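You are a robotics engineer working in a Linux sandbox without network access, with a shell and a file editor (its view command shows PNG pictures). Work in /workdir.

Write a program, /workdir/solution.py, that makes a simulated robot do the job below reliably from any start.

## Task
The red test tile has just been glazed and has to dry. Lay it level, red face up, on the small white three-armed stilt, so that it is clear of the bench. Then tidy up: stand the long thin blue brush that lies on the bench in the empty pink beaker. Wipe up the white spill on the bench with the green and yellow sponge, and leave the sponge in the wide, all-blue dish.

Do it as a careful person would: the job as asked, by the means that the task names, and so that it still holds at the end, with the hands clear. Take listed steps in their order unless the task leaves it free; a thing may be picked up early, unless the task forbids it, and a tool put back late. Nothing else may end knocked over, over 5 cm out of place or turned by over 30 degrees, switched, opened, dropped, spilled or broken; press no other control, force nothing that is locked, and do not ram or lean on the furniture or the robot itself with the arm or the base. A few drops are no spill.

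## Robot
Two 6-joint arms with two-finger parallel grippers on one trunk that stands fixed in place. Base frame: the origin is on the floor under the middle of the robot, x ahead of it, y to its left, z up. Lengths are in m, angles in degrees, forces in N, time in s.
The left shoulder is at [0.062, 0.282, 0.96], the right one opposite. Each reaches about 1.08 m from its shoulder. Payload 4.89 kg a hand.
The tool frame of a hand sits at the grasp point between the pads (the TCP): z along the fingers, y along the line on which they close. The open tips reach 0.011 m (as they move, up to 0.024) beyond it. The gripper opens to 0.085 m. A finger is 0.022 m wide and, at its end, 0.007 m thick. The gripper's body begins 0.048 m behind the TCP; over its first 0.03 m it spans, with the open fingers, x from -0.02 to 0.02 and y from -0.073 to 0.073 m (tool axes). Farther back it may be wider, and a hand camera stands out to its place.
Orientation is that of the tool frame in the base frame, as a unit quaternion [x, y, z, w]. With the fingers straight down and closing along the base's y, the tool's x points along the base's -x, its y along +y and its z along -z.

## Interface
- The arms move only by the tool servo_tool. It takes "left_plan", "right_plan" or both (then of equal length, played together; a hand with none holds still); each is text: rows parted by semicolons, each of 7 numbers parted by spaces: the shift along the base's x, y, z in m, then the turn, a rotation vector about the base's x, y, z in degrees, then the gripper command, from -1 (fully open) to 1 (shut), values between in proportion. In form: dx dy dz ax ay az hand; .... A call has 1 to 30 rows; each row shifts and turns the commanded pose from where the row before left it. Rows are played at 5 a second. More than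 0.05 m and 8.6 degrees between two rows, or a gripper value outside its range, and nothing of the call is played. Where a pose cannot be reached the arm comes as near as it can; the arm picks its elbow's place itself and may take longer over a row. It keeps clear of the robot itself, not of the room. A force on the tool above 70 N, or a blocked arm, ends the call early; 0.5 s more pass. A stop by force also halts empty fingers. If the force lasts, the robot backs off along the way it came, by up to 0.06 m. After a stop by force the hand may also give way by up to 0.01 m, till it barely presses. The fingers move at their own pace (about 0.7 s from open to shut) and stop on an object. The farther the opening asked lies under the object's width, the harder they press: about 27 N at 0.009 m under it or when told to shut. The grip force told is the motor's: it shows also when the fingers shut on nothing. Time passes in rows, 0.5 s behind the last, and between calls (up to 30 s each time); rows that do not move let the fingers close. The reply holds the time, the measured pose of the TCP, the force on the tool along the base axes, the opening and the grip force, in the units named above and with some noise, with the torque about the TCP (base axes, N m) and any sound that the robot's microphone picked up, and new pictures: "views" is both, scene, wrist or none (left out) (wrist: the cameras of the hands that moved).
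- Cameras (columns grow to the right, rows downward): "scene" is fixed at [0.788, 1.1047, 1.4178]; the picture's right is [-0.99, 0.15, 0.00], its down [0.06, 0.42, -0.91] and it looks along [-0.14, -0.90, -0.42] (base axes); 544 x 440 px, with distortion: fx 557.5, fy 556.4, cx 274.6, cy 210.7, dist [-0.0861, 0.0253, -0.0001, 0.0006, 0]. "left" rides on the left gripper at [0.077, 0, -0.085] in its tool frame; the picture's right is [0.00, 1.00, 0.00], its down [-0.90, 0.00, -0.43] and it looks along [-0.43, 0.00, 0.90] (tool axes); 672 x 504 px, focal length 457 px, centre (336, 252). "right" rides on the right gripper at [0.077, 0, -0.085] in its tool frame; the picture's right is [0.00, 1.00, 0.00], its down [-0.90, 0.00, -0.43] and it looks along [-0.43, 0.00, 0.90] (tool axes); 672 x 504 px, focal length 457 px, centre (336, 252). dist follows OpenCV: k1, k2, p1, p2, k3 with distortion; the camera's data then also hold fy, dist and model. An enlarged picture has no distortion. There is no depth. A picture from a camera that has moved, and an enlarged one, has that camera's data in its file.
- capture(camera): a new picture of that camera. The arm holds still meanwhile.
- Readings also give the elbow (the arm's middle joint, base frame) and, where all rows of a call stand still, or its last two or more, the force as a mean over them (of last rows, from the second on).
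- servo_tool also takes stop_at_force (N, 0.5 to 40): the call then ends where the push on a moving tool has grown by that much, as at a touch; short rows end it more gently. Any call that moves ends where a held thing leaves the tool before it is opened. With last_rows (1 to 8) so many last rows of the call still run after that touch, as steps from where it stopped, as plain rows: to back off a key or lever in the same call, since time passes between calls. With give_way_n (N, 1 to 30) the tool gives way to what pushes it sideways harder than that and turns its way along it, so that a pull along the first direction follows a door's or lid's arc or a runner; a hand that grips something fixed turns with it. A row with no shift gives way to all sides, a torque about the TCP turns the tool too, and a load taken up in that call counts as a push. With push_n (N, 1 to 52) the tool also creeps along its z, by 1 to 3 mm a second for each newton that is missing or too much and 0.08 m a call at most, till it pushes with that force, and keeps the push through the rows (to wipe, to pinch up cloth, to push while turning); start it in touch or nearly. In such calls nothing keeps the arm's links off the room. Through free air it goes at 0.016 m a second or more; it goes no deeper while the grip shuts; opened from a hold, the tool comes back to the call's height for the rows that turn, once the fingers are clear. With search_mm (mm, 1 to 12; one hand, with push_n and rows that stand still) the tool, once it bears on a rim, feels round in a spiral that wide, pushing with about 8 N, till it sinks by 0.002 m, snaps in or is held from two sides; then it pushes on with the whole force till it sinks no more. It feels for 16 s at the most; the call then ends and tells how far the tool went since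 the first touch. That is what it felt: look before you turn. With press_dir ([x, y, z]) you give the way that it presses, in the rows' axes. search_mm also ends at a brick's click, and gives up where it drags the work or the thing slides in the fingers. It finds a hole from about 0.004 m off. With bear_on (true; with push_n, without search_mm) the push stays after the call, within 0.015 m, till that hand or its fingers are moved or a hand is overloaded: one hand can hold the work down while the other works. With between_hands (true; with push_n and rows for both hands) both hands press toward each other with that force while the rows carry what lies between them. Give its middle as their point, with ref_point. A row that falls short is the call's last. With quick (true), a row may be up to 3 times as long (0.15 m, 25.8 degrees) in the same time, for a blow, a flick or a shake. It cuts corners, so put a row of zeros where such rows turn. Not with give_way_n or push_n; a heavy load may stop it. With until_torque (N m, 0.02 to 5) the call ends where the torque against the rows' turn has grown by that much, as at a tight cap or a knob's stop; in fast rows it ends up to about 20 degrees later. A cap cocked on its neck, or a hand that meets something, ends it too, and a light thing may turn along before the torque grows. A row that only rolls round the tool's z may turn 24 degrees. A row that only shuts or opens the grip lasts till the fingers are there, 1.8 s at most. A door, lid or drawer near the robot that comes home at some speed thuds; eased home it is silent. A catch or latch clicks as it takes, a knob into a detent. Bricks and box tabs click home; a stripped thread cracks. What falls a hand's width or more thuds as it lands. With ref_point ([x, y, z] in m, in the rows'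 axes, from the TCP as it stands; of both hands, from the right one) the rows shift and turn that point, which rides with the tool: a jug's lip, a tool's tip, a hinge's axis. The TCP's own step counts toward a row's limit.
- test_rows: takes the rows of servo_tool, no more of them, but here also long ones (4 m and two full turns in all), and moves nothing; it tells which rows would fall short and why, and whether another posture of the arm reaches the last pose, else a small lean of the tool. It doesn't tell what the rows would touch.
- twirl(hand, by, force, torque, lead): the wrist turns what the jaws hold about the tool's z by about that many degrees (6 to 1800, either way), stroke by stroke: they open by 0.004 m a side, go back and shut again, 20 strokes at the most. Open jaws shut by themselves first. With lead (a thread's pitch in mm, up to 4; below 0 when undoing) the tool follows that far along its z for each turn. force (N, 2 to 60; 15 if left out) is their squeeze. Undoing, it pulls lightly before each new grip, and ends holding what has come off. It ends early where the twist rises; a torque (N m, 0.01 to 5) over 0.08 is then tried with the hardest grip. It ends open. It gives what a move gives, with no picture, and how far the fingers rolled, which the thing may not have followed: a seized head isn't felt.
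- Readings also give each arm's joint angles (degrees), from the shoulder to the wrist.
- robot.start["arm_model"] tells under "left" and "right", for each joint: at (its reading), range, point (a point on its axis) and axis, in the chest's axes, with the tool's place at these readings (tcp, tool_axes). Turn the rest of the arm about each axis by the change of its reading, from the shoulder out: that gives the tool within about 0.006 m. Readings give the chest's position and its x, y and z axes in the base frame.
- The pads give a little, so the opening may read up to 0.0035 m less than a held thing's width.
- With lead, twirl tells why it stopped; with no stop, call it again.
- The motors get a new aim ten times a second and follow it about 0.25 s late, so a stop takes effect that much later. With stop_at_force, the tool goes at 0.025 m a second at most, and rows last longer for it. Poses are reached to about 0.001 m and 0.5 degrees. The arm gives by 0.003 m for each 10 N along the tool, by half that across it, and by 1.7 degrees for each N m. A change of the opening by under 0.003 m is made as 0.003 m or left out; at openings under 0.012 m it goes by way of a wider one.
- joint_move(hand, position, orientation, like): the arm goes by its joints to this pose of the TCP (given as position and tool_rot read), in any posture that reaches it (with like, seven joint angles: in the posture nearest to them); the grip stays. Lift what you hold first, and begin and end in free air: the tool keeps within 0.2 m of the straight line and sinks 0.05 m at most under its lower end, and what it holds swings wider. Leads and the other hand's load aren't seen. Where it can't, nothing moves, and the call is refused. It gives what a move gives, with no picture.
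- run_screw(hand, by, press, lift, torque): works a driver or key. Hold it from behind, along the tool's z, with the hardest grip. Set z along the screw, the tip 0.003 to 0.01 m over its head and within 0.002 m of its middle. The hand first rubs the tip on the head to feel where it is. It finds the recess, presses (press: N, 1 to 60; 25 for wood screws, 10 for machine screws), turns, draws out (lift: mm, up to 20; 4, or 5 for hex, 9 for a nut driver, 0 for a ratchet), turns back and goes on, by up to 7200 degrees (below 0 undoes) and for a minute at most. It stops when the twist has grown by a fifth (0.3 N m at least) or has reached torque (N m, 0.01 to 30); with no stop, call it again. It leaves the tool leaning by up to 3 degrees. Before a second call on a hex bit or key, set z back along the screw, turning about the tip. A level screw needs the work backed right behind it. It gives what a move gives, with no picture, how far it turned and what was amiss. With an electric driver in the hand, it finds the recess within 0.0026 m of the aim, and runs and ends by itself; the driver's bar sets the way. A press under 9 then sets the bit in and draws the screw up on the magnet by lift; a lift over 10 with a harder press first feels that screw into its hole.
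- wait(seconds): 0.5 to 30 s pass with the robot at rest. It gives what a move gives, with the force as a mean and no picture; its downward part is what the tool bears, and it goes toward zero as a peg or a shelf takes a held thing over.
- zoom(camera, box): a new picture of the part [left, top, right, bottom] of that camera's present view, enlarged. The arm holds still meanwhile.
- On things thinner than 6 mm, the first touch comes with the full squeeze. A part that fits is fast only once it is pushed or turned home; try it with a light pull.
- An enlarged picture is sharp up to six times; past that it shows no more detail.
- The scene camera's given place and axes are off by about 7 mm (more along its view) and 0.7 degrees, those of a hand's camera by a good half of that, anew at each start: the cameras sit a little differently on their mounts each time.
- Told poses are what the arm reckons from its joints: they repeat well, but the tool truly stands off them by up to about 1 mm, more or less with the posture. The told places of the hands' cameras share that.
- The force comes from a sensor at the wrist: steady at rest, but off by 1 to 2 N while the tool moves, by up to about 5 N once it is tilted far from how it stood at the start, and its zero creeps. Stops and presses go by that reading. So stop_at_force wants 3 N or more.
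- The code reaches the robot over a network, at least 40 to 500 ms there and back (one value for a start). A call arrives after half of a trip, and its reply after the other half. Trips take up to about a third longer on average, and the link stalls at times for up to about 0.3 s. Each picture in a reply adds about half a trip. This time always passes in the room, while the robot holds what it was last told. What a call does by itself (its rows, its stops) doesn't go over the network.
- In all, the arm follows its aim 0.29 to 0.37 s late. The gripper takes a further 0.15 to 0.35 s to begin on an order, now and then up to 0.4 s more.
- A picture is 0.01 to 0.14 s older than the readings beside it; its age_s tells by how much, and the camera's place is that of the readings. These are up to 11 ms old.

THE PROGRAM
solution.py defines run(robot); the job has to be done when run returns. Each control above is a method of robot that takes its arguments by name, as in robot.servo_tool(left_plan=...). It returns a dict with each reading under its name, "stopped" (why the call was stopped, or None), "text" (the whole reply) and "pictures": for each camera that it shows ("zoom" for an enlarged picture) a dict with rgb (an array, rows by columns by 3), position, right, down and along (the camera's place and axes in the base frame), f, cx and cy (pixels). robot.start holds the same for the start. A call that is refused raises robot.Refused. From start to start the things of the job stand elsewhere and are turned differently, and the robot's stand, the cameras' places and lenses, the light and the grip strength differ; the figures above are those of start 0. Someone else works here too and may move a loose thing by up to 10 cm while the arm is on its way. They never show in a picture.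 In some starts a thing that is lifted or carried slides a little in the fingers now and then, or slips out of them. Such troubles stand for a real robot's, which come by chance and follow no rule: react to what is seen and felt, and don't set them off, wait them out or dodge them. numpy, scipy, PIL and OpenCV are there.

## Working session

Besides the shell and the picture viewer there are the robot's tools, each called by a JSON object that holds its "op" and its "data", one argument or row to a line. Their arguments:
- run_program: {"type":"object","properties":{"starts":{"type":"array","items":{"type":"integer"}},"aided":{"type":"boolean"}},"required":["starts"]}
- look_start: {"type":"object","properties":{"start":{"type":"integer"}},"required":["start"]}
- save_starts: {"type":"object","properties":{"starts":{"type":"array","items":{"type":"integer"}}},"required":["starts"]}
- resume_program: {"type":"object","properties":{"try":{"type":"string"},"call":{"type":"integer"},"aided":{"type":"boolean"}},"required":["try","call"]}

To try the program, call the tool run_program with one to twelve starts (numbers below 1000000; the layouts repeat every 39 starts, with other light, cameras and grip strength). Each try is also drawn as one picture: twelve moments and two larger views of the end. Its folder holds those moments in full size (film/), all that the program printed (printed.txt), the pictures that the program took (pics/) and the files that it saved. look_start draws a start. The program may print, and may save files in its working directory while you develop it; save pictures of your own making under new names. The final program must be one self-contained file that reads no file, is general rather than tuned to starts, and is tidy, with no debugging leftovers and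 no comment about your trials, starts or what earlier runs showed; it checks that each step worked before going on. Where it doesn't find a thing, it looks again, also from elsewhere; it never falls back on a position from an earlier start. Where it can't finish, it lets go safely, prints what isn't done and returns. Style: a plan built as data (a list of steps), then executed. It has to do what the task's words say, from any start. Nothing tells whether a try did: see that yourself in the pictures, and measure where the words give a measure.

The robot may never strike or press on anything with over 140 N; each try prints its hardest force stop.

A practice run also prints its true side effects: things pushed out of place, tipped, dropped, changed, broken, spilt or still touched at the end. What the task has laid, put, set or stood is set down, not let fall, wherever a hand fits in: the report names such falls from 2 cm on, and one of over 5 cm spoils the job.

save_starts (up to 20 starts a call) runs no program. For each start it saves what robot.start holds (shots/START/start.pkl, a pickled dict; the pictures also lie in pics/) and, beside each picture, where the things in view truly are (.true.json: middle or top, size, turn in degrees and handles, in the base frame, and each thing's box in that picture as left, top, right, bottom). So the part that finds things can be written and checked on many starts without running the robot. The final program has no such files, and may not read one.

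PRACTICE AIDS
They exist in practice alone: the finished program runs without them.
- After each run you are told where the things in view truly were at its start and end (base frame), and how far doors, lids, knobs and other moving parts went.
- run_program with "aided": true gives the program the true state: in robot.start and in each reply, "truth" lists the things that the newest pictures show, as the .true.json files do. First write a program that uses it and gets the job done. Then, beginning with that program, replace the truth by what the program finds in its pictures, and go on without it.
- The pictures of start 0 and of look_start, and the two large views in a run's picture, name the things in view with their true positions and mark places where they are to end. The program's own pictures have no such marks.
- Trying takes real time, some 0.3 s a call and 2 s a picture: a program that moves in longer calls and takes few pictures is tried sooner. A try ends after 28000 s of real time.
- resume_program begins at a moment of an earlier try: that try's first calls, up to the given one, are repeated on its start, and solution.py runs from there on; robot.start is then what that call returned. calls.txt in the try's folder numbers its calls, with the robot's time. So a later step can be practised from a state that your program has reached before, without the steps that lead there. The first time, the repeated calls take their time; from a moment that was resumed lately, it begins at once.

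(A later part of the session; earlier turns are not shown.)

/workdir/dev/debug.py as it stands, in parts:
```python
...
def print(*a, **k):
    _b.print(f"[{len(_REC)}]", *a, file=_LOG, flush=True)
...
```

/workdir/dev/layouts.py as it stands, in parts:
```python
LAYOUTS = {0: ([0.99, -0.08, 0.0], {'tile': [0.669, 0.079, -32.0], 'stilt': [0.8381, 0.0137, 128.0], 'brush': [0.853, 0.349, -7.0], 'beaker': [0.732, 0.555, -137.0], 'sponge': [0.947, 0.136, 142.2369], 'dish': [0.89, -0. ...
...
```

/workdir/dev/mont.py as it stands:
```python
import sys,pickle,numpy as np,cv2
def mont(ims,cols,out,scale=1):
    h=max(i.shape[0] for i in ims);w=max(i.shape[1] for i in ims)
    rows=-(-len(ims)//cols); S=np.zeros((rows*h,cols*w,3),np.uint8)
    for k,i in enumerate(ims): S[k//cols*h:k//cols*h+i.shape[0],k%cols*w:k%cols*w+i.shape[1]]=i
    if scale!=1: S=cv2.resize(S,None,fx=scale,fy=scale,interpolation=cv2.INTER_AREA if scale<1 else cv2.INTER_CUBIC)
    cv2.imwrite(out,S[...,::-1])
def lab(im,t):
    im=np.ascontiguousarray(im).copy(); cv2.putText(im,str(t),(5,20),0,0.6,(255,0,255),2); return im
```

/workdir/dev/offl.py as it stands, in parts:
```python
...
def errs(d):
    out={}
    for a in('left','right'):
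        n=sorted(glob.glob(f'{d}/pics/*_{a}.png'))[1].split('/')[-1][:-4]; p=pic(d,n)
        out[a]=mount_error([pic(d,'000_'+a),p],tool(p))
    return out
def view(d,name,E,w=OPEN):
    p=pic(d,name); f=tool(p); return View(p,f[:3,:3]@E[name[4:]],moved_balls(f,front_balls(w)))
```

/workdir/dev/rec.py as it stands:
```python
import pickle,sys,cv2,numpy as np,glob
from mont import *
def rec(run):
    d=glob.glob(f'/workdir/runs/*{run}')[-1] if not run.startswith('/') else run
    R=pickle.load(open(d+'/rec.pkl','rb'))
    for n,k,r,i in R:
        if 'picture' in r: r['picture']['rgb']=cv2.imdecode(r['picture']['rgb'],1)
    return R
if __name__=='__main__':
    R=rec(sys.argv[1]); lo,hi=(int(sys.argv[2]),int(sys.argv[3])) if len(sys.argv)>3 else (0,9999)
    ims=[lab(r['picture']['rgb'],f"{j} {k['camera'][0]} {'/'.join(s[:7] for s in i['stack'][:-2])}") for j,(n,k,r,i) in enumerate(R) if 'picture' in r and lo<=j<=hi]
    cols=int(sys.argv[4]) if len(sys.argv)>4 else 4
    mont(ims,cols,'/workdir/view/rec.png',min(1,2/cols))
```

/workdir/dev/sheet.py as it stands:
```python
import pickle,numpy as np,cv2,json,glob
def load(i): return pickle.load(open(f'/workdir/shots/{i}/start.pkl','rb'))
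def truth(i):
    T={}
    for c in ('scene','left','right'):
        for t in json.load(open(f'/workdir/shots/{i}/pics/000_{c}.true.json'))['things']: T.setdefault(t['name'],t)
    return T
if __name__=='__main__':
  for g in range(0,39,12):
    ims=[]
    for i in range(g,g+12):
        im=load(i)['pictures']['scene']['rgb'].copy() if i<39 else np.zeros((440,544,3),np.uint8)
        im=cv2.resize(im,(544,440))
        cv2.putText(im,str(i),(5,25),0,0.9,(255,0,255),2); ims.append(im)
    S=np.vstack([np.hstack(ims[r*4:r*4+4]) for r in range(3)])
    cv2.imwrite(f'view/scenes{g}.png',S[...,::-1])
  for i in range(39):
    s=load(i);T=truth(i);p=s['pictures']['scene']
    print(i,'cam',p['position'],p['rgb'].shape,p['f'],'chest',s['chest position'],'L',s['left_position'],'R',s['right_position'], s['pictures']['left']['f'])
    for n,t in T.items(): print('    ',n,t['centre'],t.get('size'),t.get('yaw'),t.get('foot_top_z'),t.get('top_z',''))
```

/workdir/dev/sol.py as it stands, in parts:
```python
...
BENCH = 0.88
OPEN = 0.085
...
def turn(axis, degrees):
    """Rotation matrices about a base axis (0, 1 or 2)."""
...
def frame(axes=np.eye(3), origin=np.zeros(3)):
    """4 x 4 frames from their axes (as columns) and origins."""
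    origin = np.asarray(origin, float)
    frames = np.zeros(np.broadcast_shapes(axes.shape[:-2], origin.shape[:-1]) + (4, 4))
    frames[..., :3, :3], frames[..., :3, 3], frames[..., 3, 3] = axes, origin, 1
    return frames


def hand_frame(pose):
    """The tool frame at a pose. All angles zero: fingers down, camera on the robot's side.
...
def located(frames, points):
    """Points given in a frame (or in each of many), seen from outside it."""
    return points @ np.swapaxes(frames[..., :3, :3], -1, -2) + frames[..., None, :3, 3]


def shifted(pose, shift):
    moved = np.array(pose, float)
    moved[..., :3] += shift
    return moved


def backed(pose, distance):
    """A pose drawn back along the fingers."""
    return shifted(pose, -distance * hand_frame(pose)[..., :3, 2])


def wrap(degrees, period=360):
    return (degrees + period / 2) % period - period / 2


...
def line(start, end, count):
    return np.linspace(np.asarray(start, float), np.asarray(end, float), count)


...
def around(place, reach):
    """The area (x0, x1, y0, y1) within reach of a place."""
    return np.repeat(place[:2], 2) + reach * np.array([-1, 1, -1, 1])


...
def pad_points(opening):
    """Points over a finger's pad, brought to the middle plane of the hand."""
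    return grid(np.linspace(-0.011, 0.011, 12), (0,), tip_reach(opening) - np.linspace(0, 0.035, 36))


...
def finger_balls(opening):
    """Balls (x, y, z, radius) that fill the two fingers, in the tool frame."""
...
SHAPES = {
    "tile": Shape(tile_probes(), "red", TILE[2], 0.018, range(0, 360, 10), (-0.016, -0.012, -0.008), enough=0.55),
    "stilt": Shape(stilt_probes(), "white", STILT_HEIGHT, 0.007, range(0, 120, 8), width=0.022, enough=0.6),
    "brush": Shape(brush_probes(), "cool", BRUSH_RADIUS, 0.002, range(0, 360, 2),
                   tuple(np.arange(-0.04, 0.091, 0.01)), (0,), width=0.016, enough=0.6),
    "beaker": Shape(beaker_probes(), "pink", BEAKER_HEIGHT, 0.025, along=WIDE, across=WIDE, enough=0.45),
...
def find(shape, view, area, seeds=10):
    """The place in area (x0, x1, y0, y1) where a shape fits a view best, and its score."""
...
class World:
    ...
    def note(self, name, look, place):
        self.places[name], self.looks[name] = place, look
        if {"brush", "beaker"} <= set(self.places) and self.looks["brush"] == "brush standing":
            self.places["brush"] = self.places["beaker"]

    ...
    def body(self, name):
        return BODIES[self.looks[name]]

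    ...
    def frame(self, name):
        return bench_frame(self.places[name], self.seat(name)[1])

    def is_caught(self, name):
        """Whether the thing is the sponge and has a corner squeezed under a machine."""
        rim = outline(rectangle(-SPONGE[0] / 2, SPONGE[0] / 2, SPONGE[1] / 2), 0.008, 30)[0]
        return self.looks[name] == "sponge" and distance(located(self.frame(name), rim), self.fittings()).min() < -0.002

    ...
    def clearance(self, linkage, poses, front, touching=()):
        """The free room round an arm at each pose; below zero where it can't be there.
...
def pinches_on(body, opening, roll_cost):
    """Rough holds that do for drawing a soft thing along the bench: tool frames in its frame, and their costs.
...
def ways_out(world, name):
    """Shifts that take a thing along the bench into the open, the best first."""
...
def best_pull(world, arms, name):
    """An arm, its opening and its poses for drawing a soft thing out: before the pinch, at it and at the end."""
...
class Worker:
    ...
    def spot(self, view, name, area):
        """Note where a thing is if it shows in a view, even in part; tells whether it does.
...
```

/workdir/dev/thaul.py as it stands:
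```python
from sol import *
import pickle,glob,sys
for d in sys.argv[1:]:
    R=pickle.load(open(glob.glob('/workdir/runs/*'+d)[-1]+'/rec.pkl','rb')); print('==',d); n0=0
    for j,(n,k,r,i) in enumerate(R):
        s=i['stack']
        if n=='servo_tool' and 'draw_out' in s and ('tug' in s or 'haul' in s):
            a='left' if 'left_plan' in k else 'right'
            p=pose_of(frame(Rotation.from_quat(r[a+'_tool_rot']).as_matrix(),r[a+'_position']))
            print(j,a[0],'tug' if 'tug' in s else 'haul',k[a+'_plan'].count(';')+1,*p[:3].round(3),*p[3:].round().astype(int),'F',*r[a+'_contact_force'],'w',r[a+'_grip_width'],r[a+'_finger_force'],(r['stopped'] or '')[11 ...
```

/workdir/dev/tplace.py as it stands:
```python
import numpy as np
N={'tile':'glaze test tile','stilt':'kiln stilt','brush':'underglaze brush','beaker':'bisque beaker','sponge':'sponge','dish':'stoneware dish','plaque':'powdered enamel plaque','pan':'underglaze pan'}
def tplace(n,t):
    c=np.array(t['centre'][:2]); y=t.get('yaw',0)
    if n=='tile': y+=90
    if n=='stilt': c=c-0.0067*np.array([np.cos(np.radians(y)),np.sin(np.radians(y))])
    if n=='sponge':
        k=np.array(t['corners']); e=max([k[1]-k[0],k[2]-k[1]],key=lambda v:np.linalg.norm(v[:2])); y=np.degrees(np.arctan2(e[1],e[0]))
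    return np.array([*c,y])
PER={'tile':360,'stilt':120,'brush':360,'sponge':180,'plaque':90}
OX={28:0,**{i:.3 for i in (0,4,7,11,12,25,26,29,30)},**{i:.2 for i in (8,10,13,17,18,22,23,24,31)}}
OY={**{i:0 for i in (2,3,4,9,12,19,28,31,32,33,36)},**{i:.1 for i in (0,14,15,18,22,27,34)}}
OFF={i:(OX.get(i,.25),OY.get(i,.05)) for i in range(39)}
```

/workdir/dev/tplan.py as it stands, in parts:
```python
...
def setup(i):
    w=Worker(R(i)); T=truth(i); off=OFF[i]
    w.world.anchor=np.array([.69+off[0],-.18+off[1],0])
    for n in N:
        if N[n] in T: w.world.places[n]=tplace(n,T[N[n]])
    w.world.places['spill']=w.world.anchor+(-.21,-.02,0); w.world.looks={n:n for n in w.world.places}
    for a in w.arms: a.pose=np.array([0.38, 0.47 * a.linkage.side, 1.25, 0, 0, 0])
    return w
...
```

View /workdir/view/rec.png

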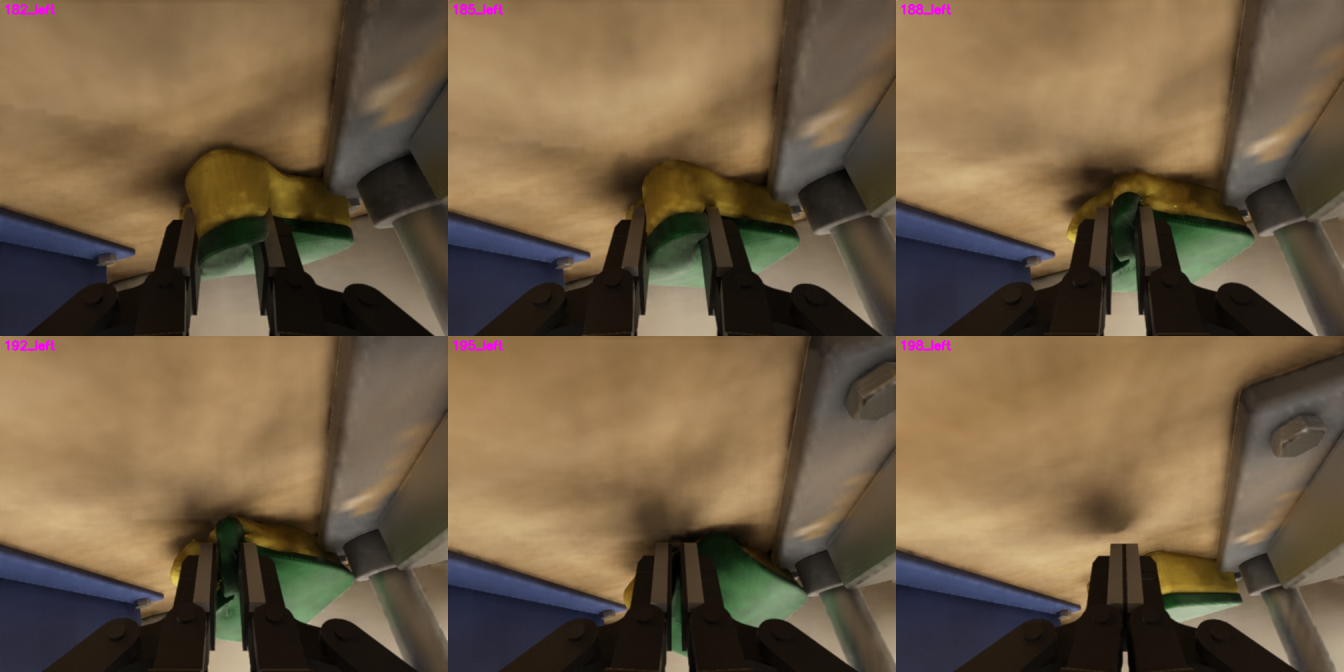

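```bash
cd /workdir/dev; cat tplan.py | head -30; cat tpull6.py; cat ed.py
```

```text
from sol import *
from sheet import load,truth
from tplace import *
import time,sys
class R:
    def __init__(s,i): s.start=load(i)
def setup(i):
    w=Worker(R(i)); T=truth(i); off=OFF[i]
    w.world.anchor=np.array([.69+off[0],-.18+off[1],0])
    for n in N:
        if N[n] in T: w.world.places[n]=tplace(n,T[N[n]])
    w.world.places['spill']=w.world.anchor+(-.21,-.02,0); w.world.looks={n:n for n in w.world.places}
    for a in w.arms: a.pose=np.array([0.38, 0.47 * a.linkage.side, 1.25, 0, 0, 0])
    return w
if __name__=='__main__':
  for i in (map(int,sys.argv[1:]) if sys.argv[1:] else range(39)):
    w=setup(i); W=w.world; out=f'{i:2d}'; t=time.time()
    for n,bases in (('tile',['stilt']),('brush',['beaker']),('sponge',['spill','dish'])):
        G=[goal_at(b,W.places[b]) for b in bases]
        c=best_grip(W,w.arms,n,G)
        if c:
            a,g=c; p,r=room_to_grip(W,a,n,g); L=Load(n,np.linalg.inv(g.frame),g.handling.width)
            out+=f' | {n[:3]} {a.name[0]} p{p[4]:.0f} r{p[5]:.0f} w{g.handling.width*1000:.0f} {r*1000:.0f}/'+'/'.join('%.0f'%(1000*room_to_put(W,a,L,x)[1].max()) for x in G)
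            if n=='brush': out+=' x%.0f y%.0f'%(g.frame[0,3]*1000,pose_of(g.frame)[3])
        else:
            goal=goal_at("bench", open_place(W,n,(0.6,W.places[bases[-1]][1]/3))); c=best_grip(W,w.arms,n,[goal])
            if c: out+=f' | {n[:3]} RELAY {c[0].name[0]} {pose_of(c[1].frame)[[0,4,5]].round(2)} to {goal.frames[0,:2,3].round(2)} {room_to_grip(W,c[0],n,c[1])[1]*1000:.0f}'
            elif n=='sponge':
                try: a,s,e=best_drag(W,w.arms,n); out+=f' | DRAG {a.name[0]} p{s[4]:.0f} {(e-s)[:2].round(2)}'
                except Trouble as e: out+=' | NODRAG'
from tplan import *
np.set_printoptions(suppress=True,linewidth=200,precision=3)
for i,yaw in ((27,48),(27,35),(27,28),(27,56)):
    w=setup(i); W=w.world; name='sponge'; F=W.frame(name)
    if F[0,0]<0: F=F@frame(turn(2,180))
    C=located(F,np.array([[.045,.03,0]]))[0]; F=frame(turn(2,yaw),C)@frame(origin=(-.045,-.03,0))
    print('layout',i,yaw,F[:2,3]-W.anchor[:2])
    rows=[]
    for arm in w.arms:
     for along in (-.02,-.01,0):
      for opening in (.07,.085):
          for end in (0,180):
            sk,pi,ro,asd=grid(np.arange(-40,41,5),np.arange(-60,61,5),np.arange(-16,17,4),(0,-.005,.005,-.01,.01)).T
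            tools=hand_frame(np.column_stack([np.zeros((len(sk),3)),sk+end,pi,ro]))
            tips=np.vstack([tip_corners(x) for x in (opening,.06,.04,.02)])
            tools[:,2,3]=.002-located(tools,tips)[...,2].min(1)
            pads=located(tools,pad_points(.03)[::7]); b=pads[...,2:]<.032
            tools[:,:2,3]=np.column_stack([np.full(len(sk),along),asd])-(pads[...,:2]*b).sum(1)/b.sum(1)
            fg=moved_balls(frame(origin=BENCH*UP)@tools,finger_balls(opening))
            gaps=(distance(fg[...,:3],[W.body(name)])-fg[...,3]).min(1)
            ok=(gaps>-.003)&((F@tools)[:,0,2]>0); tools,gaps,asd,sk=tools[ok],gaps[ok],asd[ok],sk[ok]
            poses=arm.linkage.poses(F@tools); entries=backed(poses,.04/-tools[:,2,2,None])
            room=np.full(len(poses),.015)
            for s in (0,.5,1):
                r=room>.003
                if r.any(): room[r]=np.minimum(room[r],W.clearance(arm.linkage,(poses+s*(entries-poses))[r],finger_balls(opening),(name,'bench','spill')))
            for k in np.flatnonzero(room>.003):
                rows.append((along,opening,asd[k],sk[k],room[k]*1000,gaps[k]*1000,*poses[k],arm.linkage.side))
    rows=np.array(rows)
    for along in (-.02,-.01,0):
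        for el in (4,8,12,16):
            r=rows[(rows[:,0]==along)&(abs(rows[:,11])<=el+.1)]
            if len(r): print(el,r[np.argmax(np.minimum(r[:,4],8)+.5*np.minimum(r[:,5],2)-.1*abs(r[:,3])-.1*abs(r[:,10]))])
def edit(p,*pairs):
    p='/workdir/dev/parts/'+p; s=open(p).read()
    for a,b in pairs:
        assert s.count(a)==1,(p,a,s.count(a))
        s=s.replace(a,b)
    open(p,'w').write(s)
def between(p,a,b,new):
    p='/workdir/dev/parts/'+p; s=open(p).read()
    i=s.index(a); j=s.index(b,i+1) if b else len(s)
    open(p,'w').write(s[:i]+new+s[j:])
```

```bash
cd /workdir/dev; cat > tpull7.py <<'EOF'
from tplan import *
rng=np.random.default_rng(1)
for i in map(int,sys.argv[1:]):
  for k in range(10):
    w=setup(i); W=w.world; n='sponge'
    for q in ('tile','brush'): W.places.pop(q)
    d=rng.normal(size=3)*(.0015,.0015,1.2)*(k>0); W.places[n]=W.places[n]+d
    t=time.time()
    arm,op,entry,pose,end=best_pull(W,w.arms,n)
    F=W.frame(n)
    if F[0,0]<0: F=F@frame(turn(2,180))
    H=hand_frame(pose); pads=located(H,pad_points(.03)); b=pads[:,2]<BENCH+.032
    loc=located(np.linalg.inv(F),pads[b]).mean(0)
    room=W.clearance(arm.linkage,line(pose,entry,3),finger_balls(op),(n,'bench','spill')).min()
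    print(i,(d*(1000,1000,1)).round(1),arm.name[0],op,'ypr',pose[3:].round(),'skew %.0f'%wrap(pose[3]-W.places[n][2],180),'loc',(loc[:2]*1000).round(),'room %.1f'%(room*1000),'head %.0f'%(np.degrees(np.arctan2(*(end-pose)[1::-1]))%360),'%.1fs'%(time.time()-t))
EOF
python tpull7.py 28 27
```

```text
28 [0. 0. 0.] l 0.07 ypr [ 16.  38. -12.] skew -15 loc [-30.  -0.] room 8.0 head 180 3.4s
28 [-2.   1.4  0.5] l 0.07 ypr [ 16.  38. -12.] skew -15 loc [-30.  -0.] room 7.7 head 180 3.1s
28 [-0.8  0.9  0.4] l 0.07 ypr [ 16.  38. -12.] skew -15 loc [-30.  -0.] room 8.1 head 180 3.2s
28 [0.4 0.  0.7] l 0.07 ypr [ 24.  38. -18.] skew -8 loc [-30.  -0.] room 9.7 head 180 3.0s
28 [-1.1 -0.2 -0.6] l 0.07 ypr [ 15.  38. -12.] skew -15 loc [-30.  -0.] room 8.5 head 180 3.0s
28 [ 0.9  0.1 -0.4] l 0.07 ypr [ 16.  38. -12.] skew -15 loc [-30.  -0.] room 8.1 head 180 2.9s
28 [-1.2 -0.4  0. ] l 0.07 ypr [ 23.  38. -18.] skew -8 loc [-30.  -0.] room 9.5 head 180 3.0s
28 [-0.4  1.9  1.2] l 0.07 ypr [ 17.  38. -12.] skew -15 loc [-30.  -0.] room 7.5 head 180 3.2s
28 [-4.1 -2.8 -0.2] l 0.07 ypr [ 23.  38. -18.] skew -8 loc [-20.  -0.] room 7.7 head 180 3.1s
28 [-0.6  0.3  0.3] l 0.07 ypr [ 16.  38. -12.] skew -15 loc [-30.  -0.] room 8.0 head 180 3.1s
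27 [ 0. -0. -0.] l 0.07 ypr [ 26.  23. -18.] skew -22 loc [-30.   7.] room 15.2 head 180 1.3s
27 [3.1 1.  0.8] l 0.07 ypr [ 26.  23. -18.] skew -23 loc [-30.   7.] room 15.3 head 180 1.5s
27 [-0.8 -2.5  0.2] l 0.07 ypr [ 33.  30. -18.] skew -15 loc [-10.  -0.] room 11.2 head 180 1.4s
27 [ 0.2 -1.8 -0.8] l 0.07 ypr [ 32.  30. -18.] skew -15 loc [-10.  -0.] room 10.1 head 185 1.3s
27 [-0.1 -1.4 -0.1] l 0.07 ypr [ 33.  30. -18.] skew -15 loc [-10.  -0.] room 10.0 head 185 1.2s
27 [ 0.1  0.1 -0.6] l 0.07 ypr [ 25.  23. -18.] skew -22 loc [-30.   7.] room 15.0 head 185 1.2s
27 [0.9 1.3 0.4] l 0.07 ypr [ 26.  23. -18.] skew -23 loc [-30.   7.] room 14.9 head 185 1.3s
27 [-1.2  1.1 -0.6] l 0.07 ypr [ 25.  23. -18.] skew -22 loc [-30.   7.] room 14.6 head 185 1.3s
27 [ 1.3 -1.6  1.1] l 0.07 ypr [-146.  -30.   18.] skew -15 loc [-10.   0.] room 10.7 head 185 1.2s
27 [-0.  -1.9 -0.4] l 0.07 ypr [ 33.  30. -18.] skew -15 loc [-10.  -0.] room 10.4 head 185 1.3s
```

```bash
cd /workdir/dev; cat offl.py t457.py; grep -n "def refit" -A14 parts/20_vision.py; grep -n "def recognise" -A22 parts/20_vision.py;  grep -n '"extruder"' -B2 -A6 parts/20_vision.py | head -60
```

```text
from sol import *
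import glob,json
def pic(d,name):
    j=json.load(open(f'{d}/pics/{name}.json')); p={k:np.array(v) if isinstance(v,list) else v for k,v in j.items()}
    p['rgb']=cv2.imread(f'{d}/pics/{name}.png')[...,::-1].copy(); return p
def tool(p):
    A=np.column_stack([p[k] for k in('right','down','along')])@CAMERA_AXES.T
    A=Rotation.from_matrix(A).as_matrix(); return frame(A,p['position']-A@CAMERA_AT)
def errs(d):
    out={}
    for a in('left','right'):
        n=sorted(glob.glob(f'{d}/pics/*_{a}.png'))[1].split('/')[-1][:-4]; p=pic(d,n)
        out[a]=mount_error([pic(d,'000_'+a),p],tool(p))
    return out
def view(d,name,E,w=OPEN):
    p=pic(d,name); f=tool(p); return View(p,f[:3,:3]@E[name[4:]],moved_balls(f,front_balls(w)))
from offl import *
from tplan import setup
d='/workdir/runs/036_start457'; E=errs(d)
w=setup(28); W=w.world
W.anchor=find(SHAPES['extruder'],view(d,'020_right',E),around(W.anchor,.3),seeds=4)[0]; print(W.anchor,E)
W.places['tile']=W.places['stilt']; W.note('brush','brush standing',W.places['beaker'])
for n in ('167_right','173_left','195_left','198_left','203_left','215_right','219_right'):
    ok=w.spot(view(d,n,E),'sponge',around(W.places['sponge'],.22)); print(n,ok,W.looks['sponge'],W.places['sponge'].round(4).tolist(),round(float(fit_in_sight(W.shape('sponge'),view(d,n,E),W.places['sponge'])),2))
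275:def refit(shape, view, place):
276-    """The best place for a shape close to the given one, and its score."""
277-    return climb(lambda places: view.match(shape.probes, bench_frame(places))[0],
278-                 place, (0.004, 0.004, 4 if len(shape.yaws) > 1 else 0), rounds=5)
279-
280-
281-def fit_in_sight(shape, view, place):
282-    """How well that part of a shape fits which is in sight; a small part counts for less."""
283-    score, share = view.match(shape.probes, bench_frame(place))
284-    return score / max(share, 0.55)
285-
286-
287-def fit_in_space(shape, views, guess, pivot, steps):
288-    """The best frame for a shape near a guess, and its score.
289-
269:def recognise(name, view, area):
270-    """Of the ways that a thing may lie, the one that fits a view best, with its place and score."""
271-    return max(((look, *find(shape, view, area)) for look, shape in SHAPES.items() if look.split()[0] == name),
272-               key=lambda sighting: sighting[2])
273-
274-
275-def refit(shape, view, place):
276-    """The best place for a shape close to the given one, and its score."""
277-    return climb(lambda places: view.match(shape.probes, bench_frame(places))[0],
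278-                 place, (0.004, 0.004, 4 if len(shape.yaws) > 1 else 0), rounds=5)
279-
280-
281-def fit_in_sight(shape, view, place):
282-    """How well that part of a shape fits which is in sight; a small part counts for less."""
283-    score, share = view.match(shape.probes, bench_frame(place))
284-    return score / max(share, 0.55)
285-
286-
287-def fit_in_space(shape, views, guess, pivot, steps):
288-    """The best frame for a shape near a guess, and its score.
289-
290-    steps tells along and about which of the pivot frame's axes the shape is free to move.
291-    """
240-    "spill": Shape([Probe("white", 1, circle(0.036, 0)[0], circle(0.068, 0)[0]),
241-                    Probe("white", 1, circle(0.028, 0)[0], circle(0.06, 0)[0])], "white", 0, 0.03, enough=0.4),
242:    "extruder": Shape(extruder_probes(), "blue", 0, 0.02, along=tuple(np.arange(-0.25, 0.02, 0.005)),
243-                      across=tuple(np.arange(-0.12, 0.121, 0.005)), enough=0.35),
244-}
245-
246-
247-def find(shape, view, area, seeds=10):
248-    """The place in area (x0, x1, y0, y1) where a shape fits a view best, and its score."""
```

```bash
cd /workdir/dev; cat > t457b.py <<'EOF'
from offl import *
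from tplan import setup
d='/workdir/runs/036_start457'; E=errs(d)
w=setup(28); W=w.world
for n in ('014_right','017_right','020_right'):
    print(n,find(SHAPES['extruder'],view(d,n,E),around(W.anchor,.3),seeds=4))
W.anchor=find(SHAPES['extruder'],view(d,'017_right',E),around(W.anchor,.3),seeds=4)[0]
W.places['tile']=W.places['stilt']; W.note('brush','brush standing',W.places['beaker'])
for n in ('167_right','173_left'):
    ok=w.spot(view(d,n,E),'sponge',around(W.places['sponge'],.22)); print(n,ok,W.looks['sponge'],W.places['sponge'].round(4).tolist(),W.is_caught('sponge'))
    arm,op,entry,pose,end=best_pull(W,w.arms,'sponge'); print(arm.name,op,pose.round(3),end-pose)
EOF
python t457b.py
```

```text
014_right (array([ 0.698 , -0.1825,  0.    ]), 0.6210304001967112)
017_right (array([ 0.69775, -0.1815 ,  0.     ]), 0.6342589755853018)
020_right (array([ 0.69775, -0.18125,  0.     ]), 0.6328301628430685)
167_right True sponge [0.8558, -0.024, 30.0] True
left 0.07 [ 8.250e-01 -3.900e-02  9.100e-01 -1.725e+02 -3.750e+01  6.000e+00] [-2.80000000e-01  3.46944695e-17  0.00000000e+00  0.00000000e+00
  0.00000000e+00  0.00000000e+00]
173_left True sponge [0.852, -0.0225, 30.5] True
left 0.085 [ 8.29e-01 -3.30e-02  9.11e-01 -1.45e+01  3.75e+01  1.20e+01] [-2.80000000e-01  3.46944695e-17  0.00000000e+00  0.00000000e+00
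  0.00000000e+00  0.00000000e+00]
```

```bash
cd /workdir/dev; cat > tanch.py <<'EOF'
import pickle,glob,numpy as np,re
from layouts import LAYOUTS
for d in sorted(glob.glob('/workdir/runs/03[15]_*')):
    try: R=pickle.load(open(d+'/rec.pkl','rb'))
    except Exception as e: continue
    s=int(re.search(r'start(\d+)',d).group(1)); a=[r[3]['anchor'] for r in R if r[3].get('anchor') is not None][-1]
    print(s,s%39,((a-LAYOUTS[s%39][0])*1000).round(1)[:2],end=' | ')
EOF
python tanch.py; grep -n "def extruder_probes" -A22 parts/20_vision.py
```

```text
390 0 [-1.7 -1. ] | 394 4 [ 0.5 -0.2] | 396 6 [ 4.3 -4.5] | 399 9 [-2.2  1.3] | 402 12 [-1.2  0.8] | 403 13 [2.8 1.5] | 408 18 [-2.  -0.2] | 414 24 [-4.  -1.5] | 417 27 [ 1.5 -1. ] | 418 28 [ 0.3 -0.2] | 424 34 [ -1.  -50.7] | 426 36 [-0.2  4.5] | 430 1 [ 0.  -1.2] | 431 2 [1.3 1.8] | 432 3 [-2.  -2.2] | 434 5 [ 1.5 -2.7] | 436 7 [ 1.5 -0.2] | 437 8 [3.  1.3] | 439 10 [-0.7 -1.7] | 440 11 [-4.5  2.3] | 443 14 [ 3.  -2.2] | 444 15 [0.3 0. ] | 445 16 [3.  1.3] | 446 17 [-4.  -1.2] | 198:def extruder_probes():
199-    """The feet and the top plate of the blue stand, about the middle of its front edge."""
200-    feet = mirrored(((0.005, 0.081, 0.003), (0.08, 0.081, 0.003), (0, 1, 0)),
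201-                    ((0, 0.056, 0.002), (0, 0.078, 0.002), (-1, 0, 0)),
202-                    ((0.003, 0.053, 0), (0.04, 0.053, 0), (0, -1, 0)))
203-    plate = mirrored(((0, 0.02, 0.107), (0, 0.045, 0.107), (0, 0, -1)),
204-                     ((0.03, 0.061, 0.118), (0.15, 0.061, 0.118), (0, 1, 0)))
205-    return [edge("cool", 2, *feet, (0.001, 0.003, 0.005), (0.001, 0.003, 0.008)),
206-            edge("blue", 1, *plate, (0.001, 0.003, 0.006))]
207-
208-
209-@dataclass
210-class Shape:
211-    """How a thing looks: a patch of colour to seed the search, and probes to confirm it."""
212-    probes: list
213-    colour: str
214-    height: float
215-    patch: float
216-    yaws: tuple = (0,)
217-    along: tuple = (-0.004, 0, 0.004)
218-    across: tuple = (-0.004, 0, 0.004)
219-    width: float = 0.25
220-    enough: float = 0.5
```

```bash
cd /workdir/dev; cat > tanch2.py <<'EOF'
import pickle,glob,numpy as np,re
from layouts import LAYOUTS
R=pickle.load(open('/workdir/runs/031_start424/rec.pkl','rb'))
I=[r[3] for r in R if r[3].get('anchor') is not None]
print(I[8]['anchor'],{k:v.round(3).tolist() for k,v in I[8]['places'].items()}); print(LAYOUTS[34])
EOF
python tanch2.py; ls ../shots | tr '\n' ' '; ls ../runs | grep -E "start(34|73|112|151|190|229|268|307|346|385|424|463)$"
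```

```text
[ 0.939   -0.13075  0.     ] {'dish': [0.845, -0.349, 0.0], 'spill': [0.725, -0.172, 0.0], 'pan': [0.716, -0.331, 0.0], 'tile': [0.723, 0.098, 90.25], 'stilt': [0.596, 0.188, 107.75], 'sponge': [0.79, -0.019, 86.75], 'brush': [0.837, 0.275, 29.5], 'plaque': [0.686, 0.23, 10.5], 'beaker': [0.684, 0.445, 0.0]}
([0.94, -0.08, 0.0], {'tile': [0.727, 0.097, 90.0], 'stilt': [0.597, 0.1886, 107.0], 'brush': [0.839, 0.273, 29.0], 'beaker': [0.685, 0.446, 165.0], 'sponge': [0.791, -0.021, -93.8141], 'dish': [0.848, -0.346, -94.0], 'spill': [0.73, -0.1, 0.0]})
0 1 10 11 12 13 14 15 16 17 18 19 2 20 21 22 23 24 25 26 27 28 29 3 30 31 32 33 34 35 36 37 38 4 5 6 7 8 9 019_start34
031_start424
```

```bash
cd /workdir/dev; cat tplace.py | head -20; python - <<'EOF'
import json,glob
for f in glob.glob('/workdir/shots/34/**/*.true.json',recursive=True):
    j=json.load(open(f)); j=j if isinstance(j,list) else j.get('things',j)
    print(f.split('/')[-1],[(t['name'],t.get('centre')) for t in j if any(k in t['name'] for k in ('ram','lever','wheel top','pan'))])
EOF
```

```text
import numpy as np
N={'tile':'glaze test tile','stilt':'kiln stilt','brush':'underglaze brush','beaker':'bisque beaker','sponge':'sponge','dish':'stoneware dish','plaque':'powdered enamel plaque','pan':'underglaze pan'}
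def tplace(n,t):
    c=np.array(t['centre'][:2]); y=t.get('yaw',0)
    if n=='tile': y+=90
    if n=='stilt': c=c-0.0067*np.array([np.cos(np.radians(y)),np.sin(np.radians(y))])
    if n=='sponge':
        k=np.array(t['corners']); e=max([k[1]-k[0],k[2]-k[1]],key=lambda v:np.linalg.norm(v[:2])); y=np.degrees(np.arctan2(e[1],e[0]))
    return np.array([*c,y])
PER={'tile':360,'stilt':120,'brush':360,'sponge':180,'plaque':90}
OX={28:0,**{i:.3 for i in (0,4,7,11,12,25,26,29,30)},**{i:.2 for i in (8,10,13,17,18,22,23,24,31)}}
OY={**{i:0 for i in (2,3,4,9,12,19,28,31,32,33,36)},**{i:.1 for i in (0,14,15,18,22,27,34)}}
OFF={i:(OX.get(i,.25),OY.get(i,.05)) for i in range(39)}
000_scene.true.json []
000_right.true.json []
000_left.true.json []
```

```bash
cd /workdir/dev; python - <<'EOF'
import json,glob
for f in glob.glob('/workdir/shots/34/**/*.true.json',recursive=True):
    j=json.load(open(f)); j=j if isinstance(j,list) else j.get('things',j)
    print(f.split('/')[-1],[(t['name'],t.get('centre')) for t in j])
EOF
python rec.py 031_start424 0 22 3
```

```text
000_scene.true.json [('glaze test tile', [0.727, 0.097, 0.884]), ('kiln stilt', [0.595, 0.195, 0.884]), ('underglaze brush', [0.839, 0.273, 0.884]), ('bisque beaker', [0.685, 0.446, 0.932]), ('sponge', [0.791, -0.021, 0.896]), ('stoneware dish', [0.848, -0.346, 0.895])]
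000_right.true.json [('glaze test tile', [0.727, 0.097, 0.884]), ('kiln stilt', [0.595, 0.195, 0.884]), ('underglaze brush', [0.839, 0.273, 0.884]), ('bisque beaker', [0.685, 0.446, 0.932]), ('sponge', [0.791, -0.021, 0.896]), ('stoneware dish', [0.848, -0.346, 0.895])]
000_left.true.json [('glaze test tile', [0.727, 0.097, 0.884]), ('kiln stilt', [0.595, 0.195, 0.884]), ('underglaze brush', [0.839, 0.273, 0.884]), ('bisque beaker', [0.685, 0.446, 0.932]), ('sponge', [0.791, -0.021, 0.896]), ('stoneware dish', [0.848, -0.346, 0.895])]
```

View /workdir/view/rec.png

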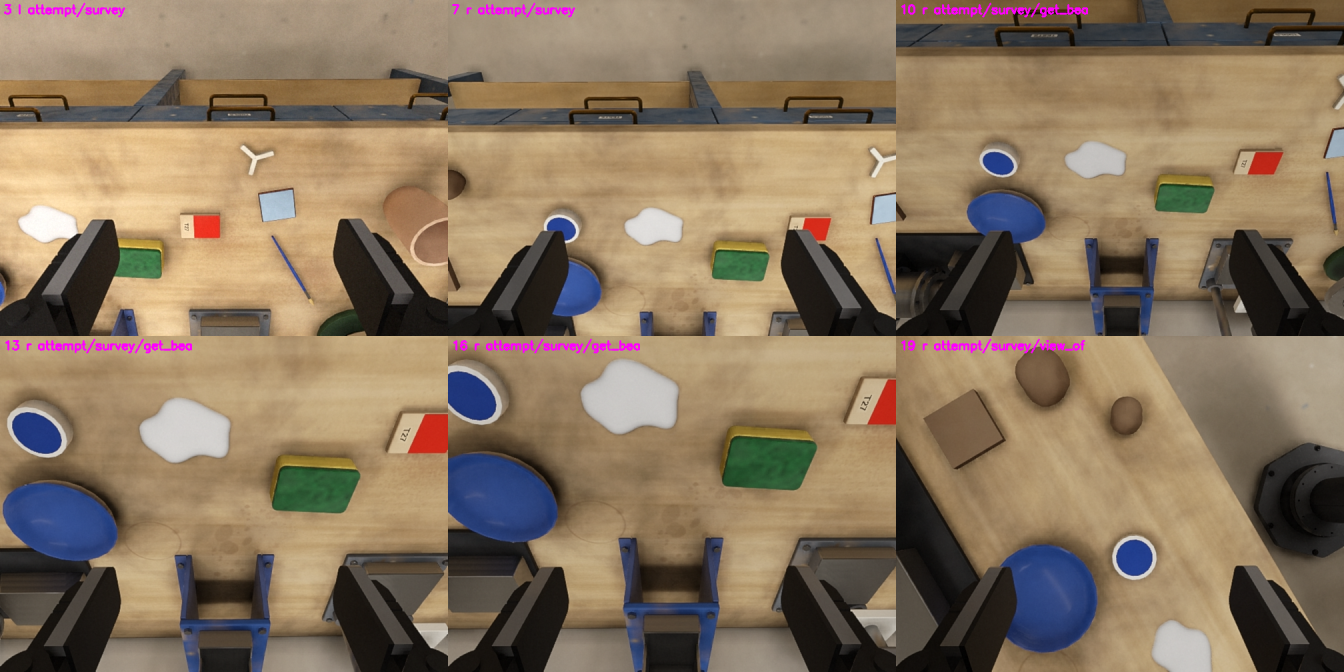

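```bash
cd /workdir/dev; cat > tpull8.py <<'EOF'
from tplan import *
np.set_printoptions(suppress=True,linewidth=200,precision=3)
def options(W,arm,name='sponge'):
    out=[]
    def room_at(arm, opening, poses):
        return W.clearance(arm.linkage, poses, finger_balls(opening), (name, "bench", "spill"))
    for opening in (OPEN,0.07):
        tools,costs=pinches_on(W.body(name),opening,0.0012)
        poses=arm.linkage.poses(W.frame(name)@tools)
        entries=backed(poses,(W.body(name)[-1]+0.008)/-tools[:,2,2,None])
        room=np.full(len(poses),.015)
        for share in (0,.5,1):
            rows=room>0
            room[rows]=np.minimum(room[rows],room_at(arm,opening,(poses+share*(entries-poses))[rows]))
        for i in np.flatnonzero(room>0):
            out.append((2.5*room[i]-costs[i],room[i],opening,poses[i]))
    out.sort(key=lambda o:-o[0])
    S=ways_out(W,name)
    F=W.frame(name)
    if F[0,0]<0: F=F@frame(turn(2,180))
    for m,r,op,p in [o for o in out if abs(o[3][3])<90][:14]:
        pads=located(hand_frame(p),pad_points(.03)); b=pads[:,2]<BENCH+.032
        loc=located(np.linalg.inv(F),pads[b]).mean(0)
        pr=max(room_at(arm,op,line(p,shifted(p,s),16)).min() for s in S)
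        pr2=max(room_at(arm,.02,line(p,shifted(p,s),16)).min() for s in S)
        print('%.4f room %.1f pull %.1f shut %.1f'%(m,r*1000,pr*1000,pr2*1000),op,p[3:].round(),'skew %.0f'%wrap(p[3]-W.places[name][2],180),(loc[:2]*1000).round())
if __name__=='__main__':
  for da in ((0,0,0),(.0078,-.0015,0)):
    w=setup(28); W=w.world
    for q in ('tile','brush'): W.places.pop(q)
    W.anchor=W.anchor+da; print(da); options(W,w.left)
EOF
python tpull8.py
```

```text
(0, 0, 0)
-0.0177 room 8.0 pull 8.0 shut 8.7 0.07 [ 16.  38. -12.] skew -15 [-30.  -0.]
-0.0179 room 2.5 pull 2.5 shut 2.9 0.085 [ 1. 45.  6.] skew -30 [-10.  -0.]
-0.0190 room 9.3 pull 9.3 shut 13.6 0.07 [ 23.  38. -18.] skew -8 [-30.  -0.]
-0.0202 room 1.9 pull 1.9 shut 3.8 0.085 [ 1. 38.  0.] skew -30 [-30.  -0.]
-0.0206 room 9.5 pull 9.9 shut 12.7 0.085 [-14.  38.  12.] skew -45 [-30.   7.]
-0.0215 room 1.6 pull 1.6 shut 10.5 0.085 [ 1. 45.  0.] skew -30 [-30.  -0.]
-0.0217 room 5.3 pull 5.3 shut 5.3 0.07 [ 8. 38. -6.] skew -23 [-30.  -0.]
-0.0221 room 1.1 pull 1.1 shut 4.3 0.085 [ 1. 52.  6.] skew -30 [-10.  -0.]
-0.0222 room 6.4 pull 7.2 shut 12.5 0.085 [-14.  45.  12.] skew -45 [-20.   0.]
-0.0224 room 5.0 pull 5.0 shut 6.7 0.07 [ 23.  38. -18.] skew -8 [-20.  -0.]
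-0.0226 room 1.5 pull 1.5 shut 2.7 0.085 [ 1. 53.  0.] skew -30 [-30.  -0.]
-0.0226 room 3.0 pull 3.0 shut 5.3 0.085 [ 8. 38. -6.] skew -23 [-30.  -0.]
-0.0231 room 3.7 pull 3.7 shut 11.7 0.07 [ 16.  45. -12.] skew -15 [-20.  -0.]
-0.0237 room 4.9 pull 4.9 shut 13.4 0.07 [ 23.  45. -18.] skew -8 [-20.  -0.]
(0.0078, -0.0015, 0)
-0.0150 room 8.9 pull 9.2 shut 9.2 0.085 [-14.  38.  12.] skew -45 [-20.  -0.]
-0.0170 room 7.2 pull 7.2 shut 12.4 0.07 [ 8. 38. -6.] skew -23 [-30.  -0.]
-0.0172 room 2.6 pull 2.6 shut 3.2 0.07 [16. 38. -6.] skew -15 [-20.  -0.]
-0.0179 room 2.5 pull 2.5 shut 10.1 0.085 [ 1. 45.  6.] skew -30 [-10.  -0.]
-0.0196 room 7.2 pull 7.2 shut 14.0 0.07 [ 16.  38. -12.] skew -15 [-30.  -0.]
-0.0197 room 3.1 pull 3.1 shut 6.6 0.07 [ 23.  38. -12.] skew -8 [-20.  -0.]
-0.0201 room 6.6 pull 6.7 shut 6.7 0.085 [-7. 53. 12.] skew -38 [-20.  -0.]
-0.0202 room 5.2 pull 5.2 shut 10.9 0.07 [ 31.  38. -18.] skew 0 [-20.  -0.]
-0.0208 room 8.6 pull 8.6 shut 16.6 0.07 [ 23.  38. -18.] skew -8 [-30.  -0.]
-0.0216 room 8.0 pull 8.0 shut 8.0 0.07 [ 23.  30. -18.] skew -8 [-30.  -0.]
-0.0219 room 3.5 pull 3.5 shut 5.9 0.085 [-7. 38.  6.] skew -38 [-20.  -0.]
-0.0221 room 1.1 pull 1.1 shut 4.3 0.085 [ 1. 52.  6.] skew -30 [-10.  -0.]
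-0.0224 room 2.3 pull 2.4 shut 9.8 0.085 [ 8. 45. -6.] skew -23 [-20.  -7.]
-0.0229 room 1.8 pull 1.8 shut 1.8 0.085 [ 8. 38. -6.] skew -22 [-20.  -7.]
```

```bash
cd /workdir/dev; ls ../runs | grep -E "^02[4-9]|^030" | tr '\n' ' '; echo; python thaul.py 028_start340 028_start379 028_start378 028_start339 2>&1 | cut -c1-110
```

```text
024_start105 024_start106 024_start144 024_start145 024_start183 024_start222 024_start261 024_start27 024_start28 024_start300 024_start66 025_start105 025_start106 025_start144 025_start145 025_start183 025_start184 025_start222 025_start223 025_start27 025_start28 025_start66 025_start67 026_start105 026_start106 026_start144 026_start145 026_start27 026_start28 026_start66 026_start67 027_start105 028_start312 028_start334 028_start339 028_start340 028_start341 028_start342 028_start343 028_start344 028_start345 028_start347 028_start378 028_start379 029_start339 030_start339 
== 028_start340
142 l tug 3 0.822 -0.039 0.916 16 37 -12 F -2.1 3.7 5.3 w 0.0181 13.0 
143 l haul 3 0.822 -0.039 0.917 16 37 -12 F -1.9 4.3 6.1 w 0.0105 36.7 
144 l haul 2 0.822 -0.038 0.915 16 38 -12 F -1.9 4.5 8.6 w 0.0105 37.2 
145 l haul 30 0.703 -0.04 0.907 15 38 -12 F 2.7 1.1 2.3 w 0.0021 15.5 
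146 l haul 30 0.586 -0.04 0.908 16 37 -12 F 3.1 1.1 2.3 w 0.0021 15.8 
147 l haul 11 0.542 -0.039 0.909 15 37 -12 F 2.8 0.9 1.9 w 0.0021 15.0 
148 l haul 28 0.564 -0.036 0.93 16 -20 0 F 0.7 -1.0 2.2 w 0.0021 15.5 
149 l haul 3 0.564 -0.035 0.931 16 -20 0 F -0.4 0.6 2.8 w 0.0199 0.0 
== 028_start379
160 l tug 3 0.827 -0.034 0.917 23 37 -18 F -5.8 3.8 6.2 w 0.0191 11.6 
161 l haul 3 0.827 -0.033 0.917 23 38 -18 F -5.8 4.0 7.2 w 0.0121 27.5 
162 l haul 3 0.827 -0.033 0.915 23 38 -18 F -5.8 4.8 11.4 w 0.0121 27.2 
163 l haul 30 0.708 -0.046 0.906 23 37 -18 F -0.5 1.1 3.9 w 0.0023 16.8 
164 l haul 30 0.591 -0.055 0.909 23 37 -18 F -1.9 0.4 0.9 w 0.0023 17.0 
165 l haul 11 0.549 -0.058 0.908 23 37 -18 F -1.9 0.3 0.9 w 0.0023 17.4 
166 l haul 30 0.574 -0.056 0.933 23 -18 -1 F 0.9 -0.2 1.7 w 0.0023 16.8 
167 l haul 2 0.572 -0.055 0.934 23 -20 0 F 1.0 0.1 1.9 w 0.0023 17.0 
168 l haul 3 0.572 -0.055 0.933 23 -20 0 F 0.1 0.1 2.8 w 0.0199 0.1 
== 028_start378
196 l tug 3 1.015 0.067 0.918 34 31 -18 F -3.6 5.5 5.6 w 0.0189 15.9 
197 l haul 3 1.015 0.068 0.919 34 30 -18 F -3.8 5.5 5.9 w 0.0109 35.9 
198 l haul 3 1.015 0.068 0.917 34 30 -18 F -3.8 6.5 10.8 w 0.0109 36.4 
199 l haul 30 0.896 0.053 0.91 33 31 -18 F 3.0 0.7 4.2 w 0.0019 11.7 
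200 l haul 30 0.777 0.044 0.91 33 30 -18 F 4.5 0.3 4.8 w 0.0024 12.1 
201 l haul 28 0.798 0.055 0.927 33 -30 -10 F -0.2 0.5 1.2 w 0.0019 11.8 
202 l haul 3 0.797 0.056 0.926 33 -31 -10 F -1.4 0.4 2.6 w 0.0195 0.1 
== 028_start339
171 l tug 3 1.01 0.062 0.918 33 30 -18 F -2.2 3.8 7.5 w 0.0201 16.0 
172 l haul 3 1.01 0.063 0.919 34 30 -18 F -2.3 5.0 9.0 w 0.0119 32.2 
173 l haul 3 1.01 0.063 0.917 34 30 -18 F -3.1 5.3 11.5 w 0.0119 32.2 
174 l haul 30 0.926 0.061 0.919 34 32 -19 F 10.2 6.9 8.4 w 0.0 29.5 row 24 (left hand): the held thing left
175 l haul 30 0.806 0.042 0.909 33 30 -18 F 2.6 0.7 4.8 w 0.0 29.4 
176 l haul 9 0.771 0.042 0.909 33 30 -18 F 2.0 1.2 4.6 w 0.0 29.1 
177 l haul 28 0.792 0.052 0.928 33 -30 -10 F 0.6 0.2 0.1 w 0.0 28.6 
178 l haul 3 0.792 0.053 0.928 33 -30 -10 F 0.3 -0.2 -0.4 w 0.0201 0.1 
```

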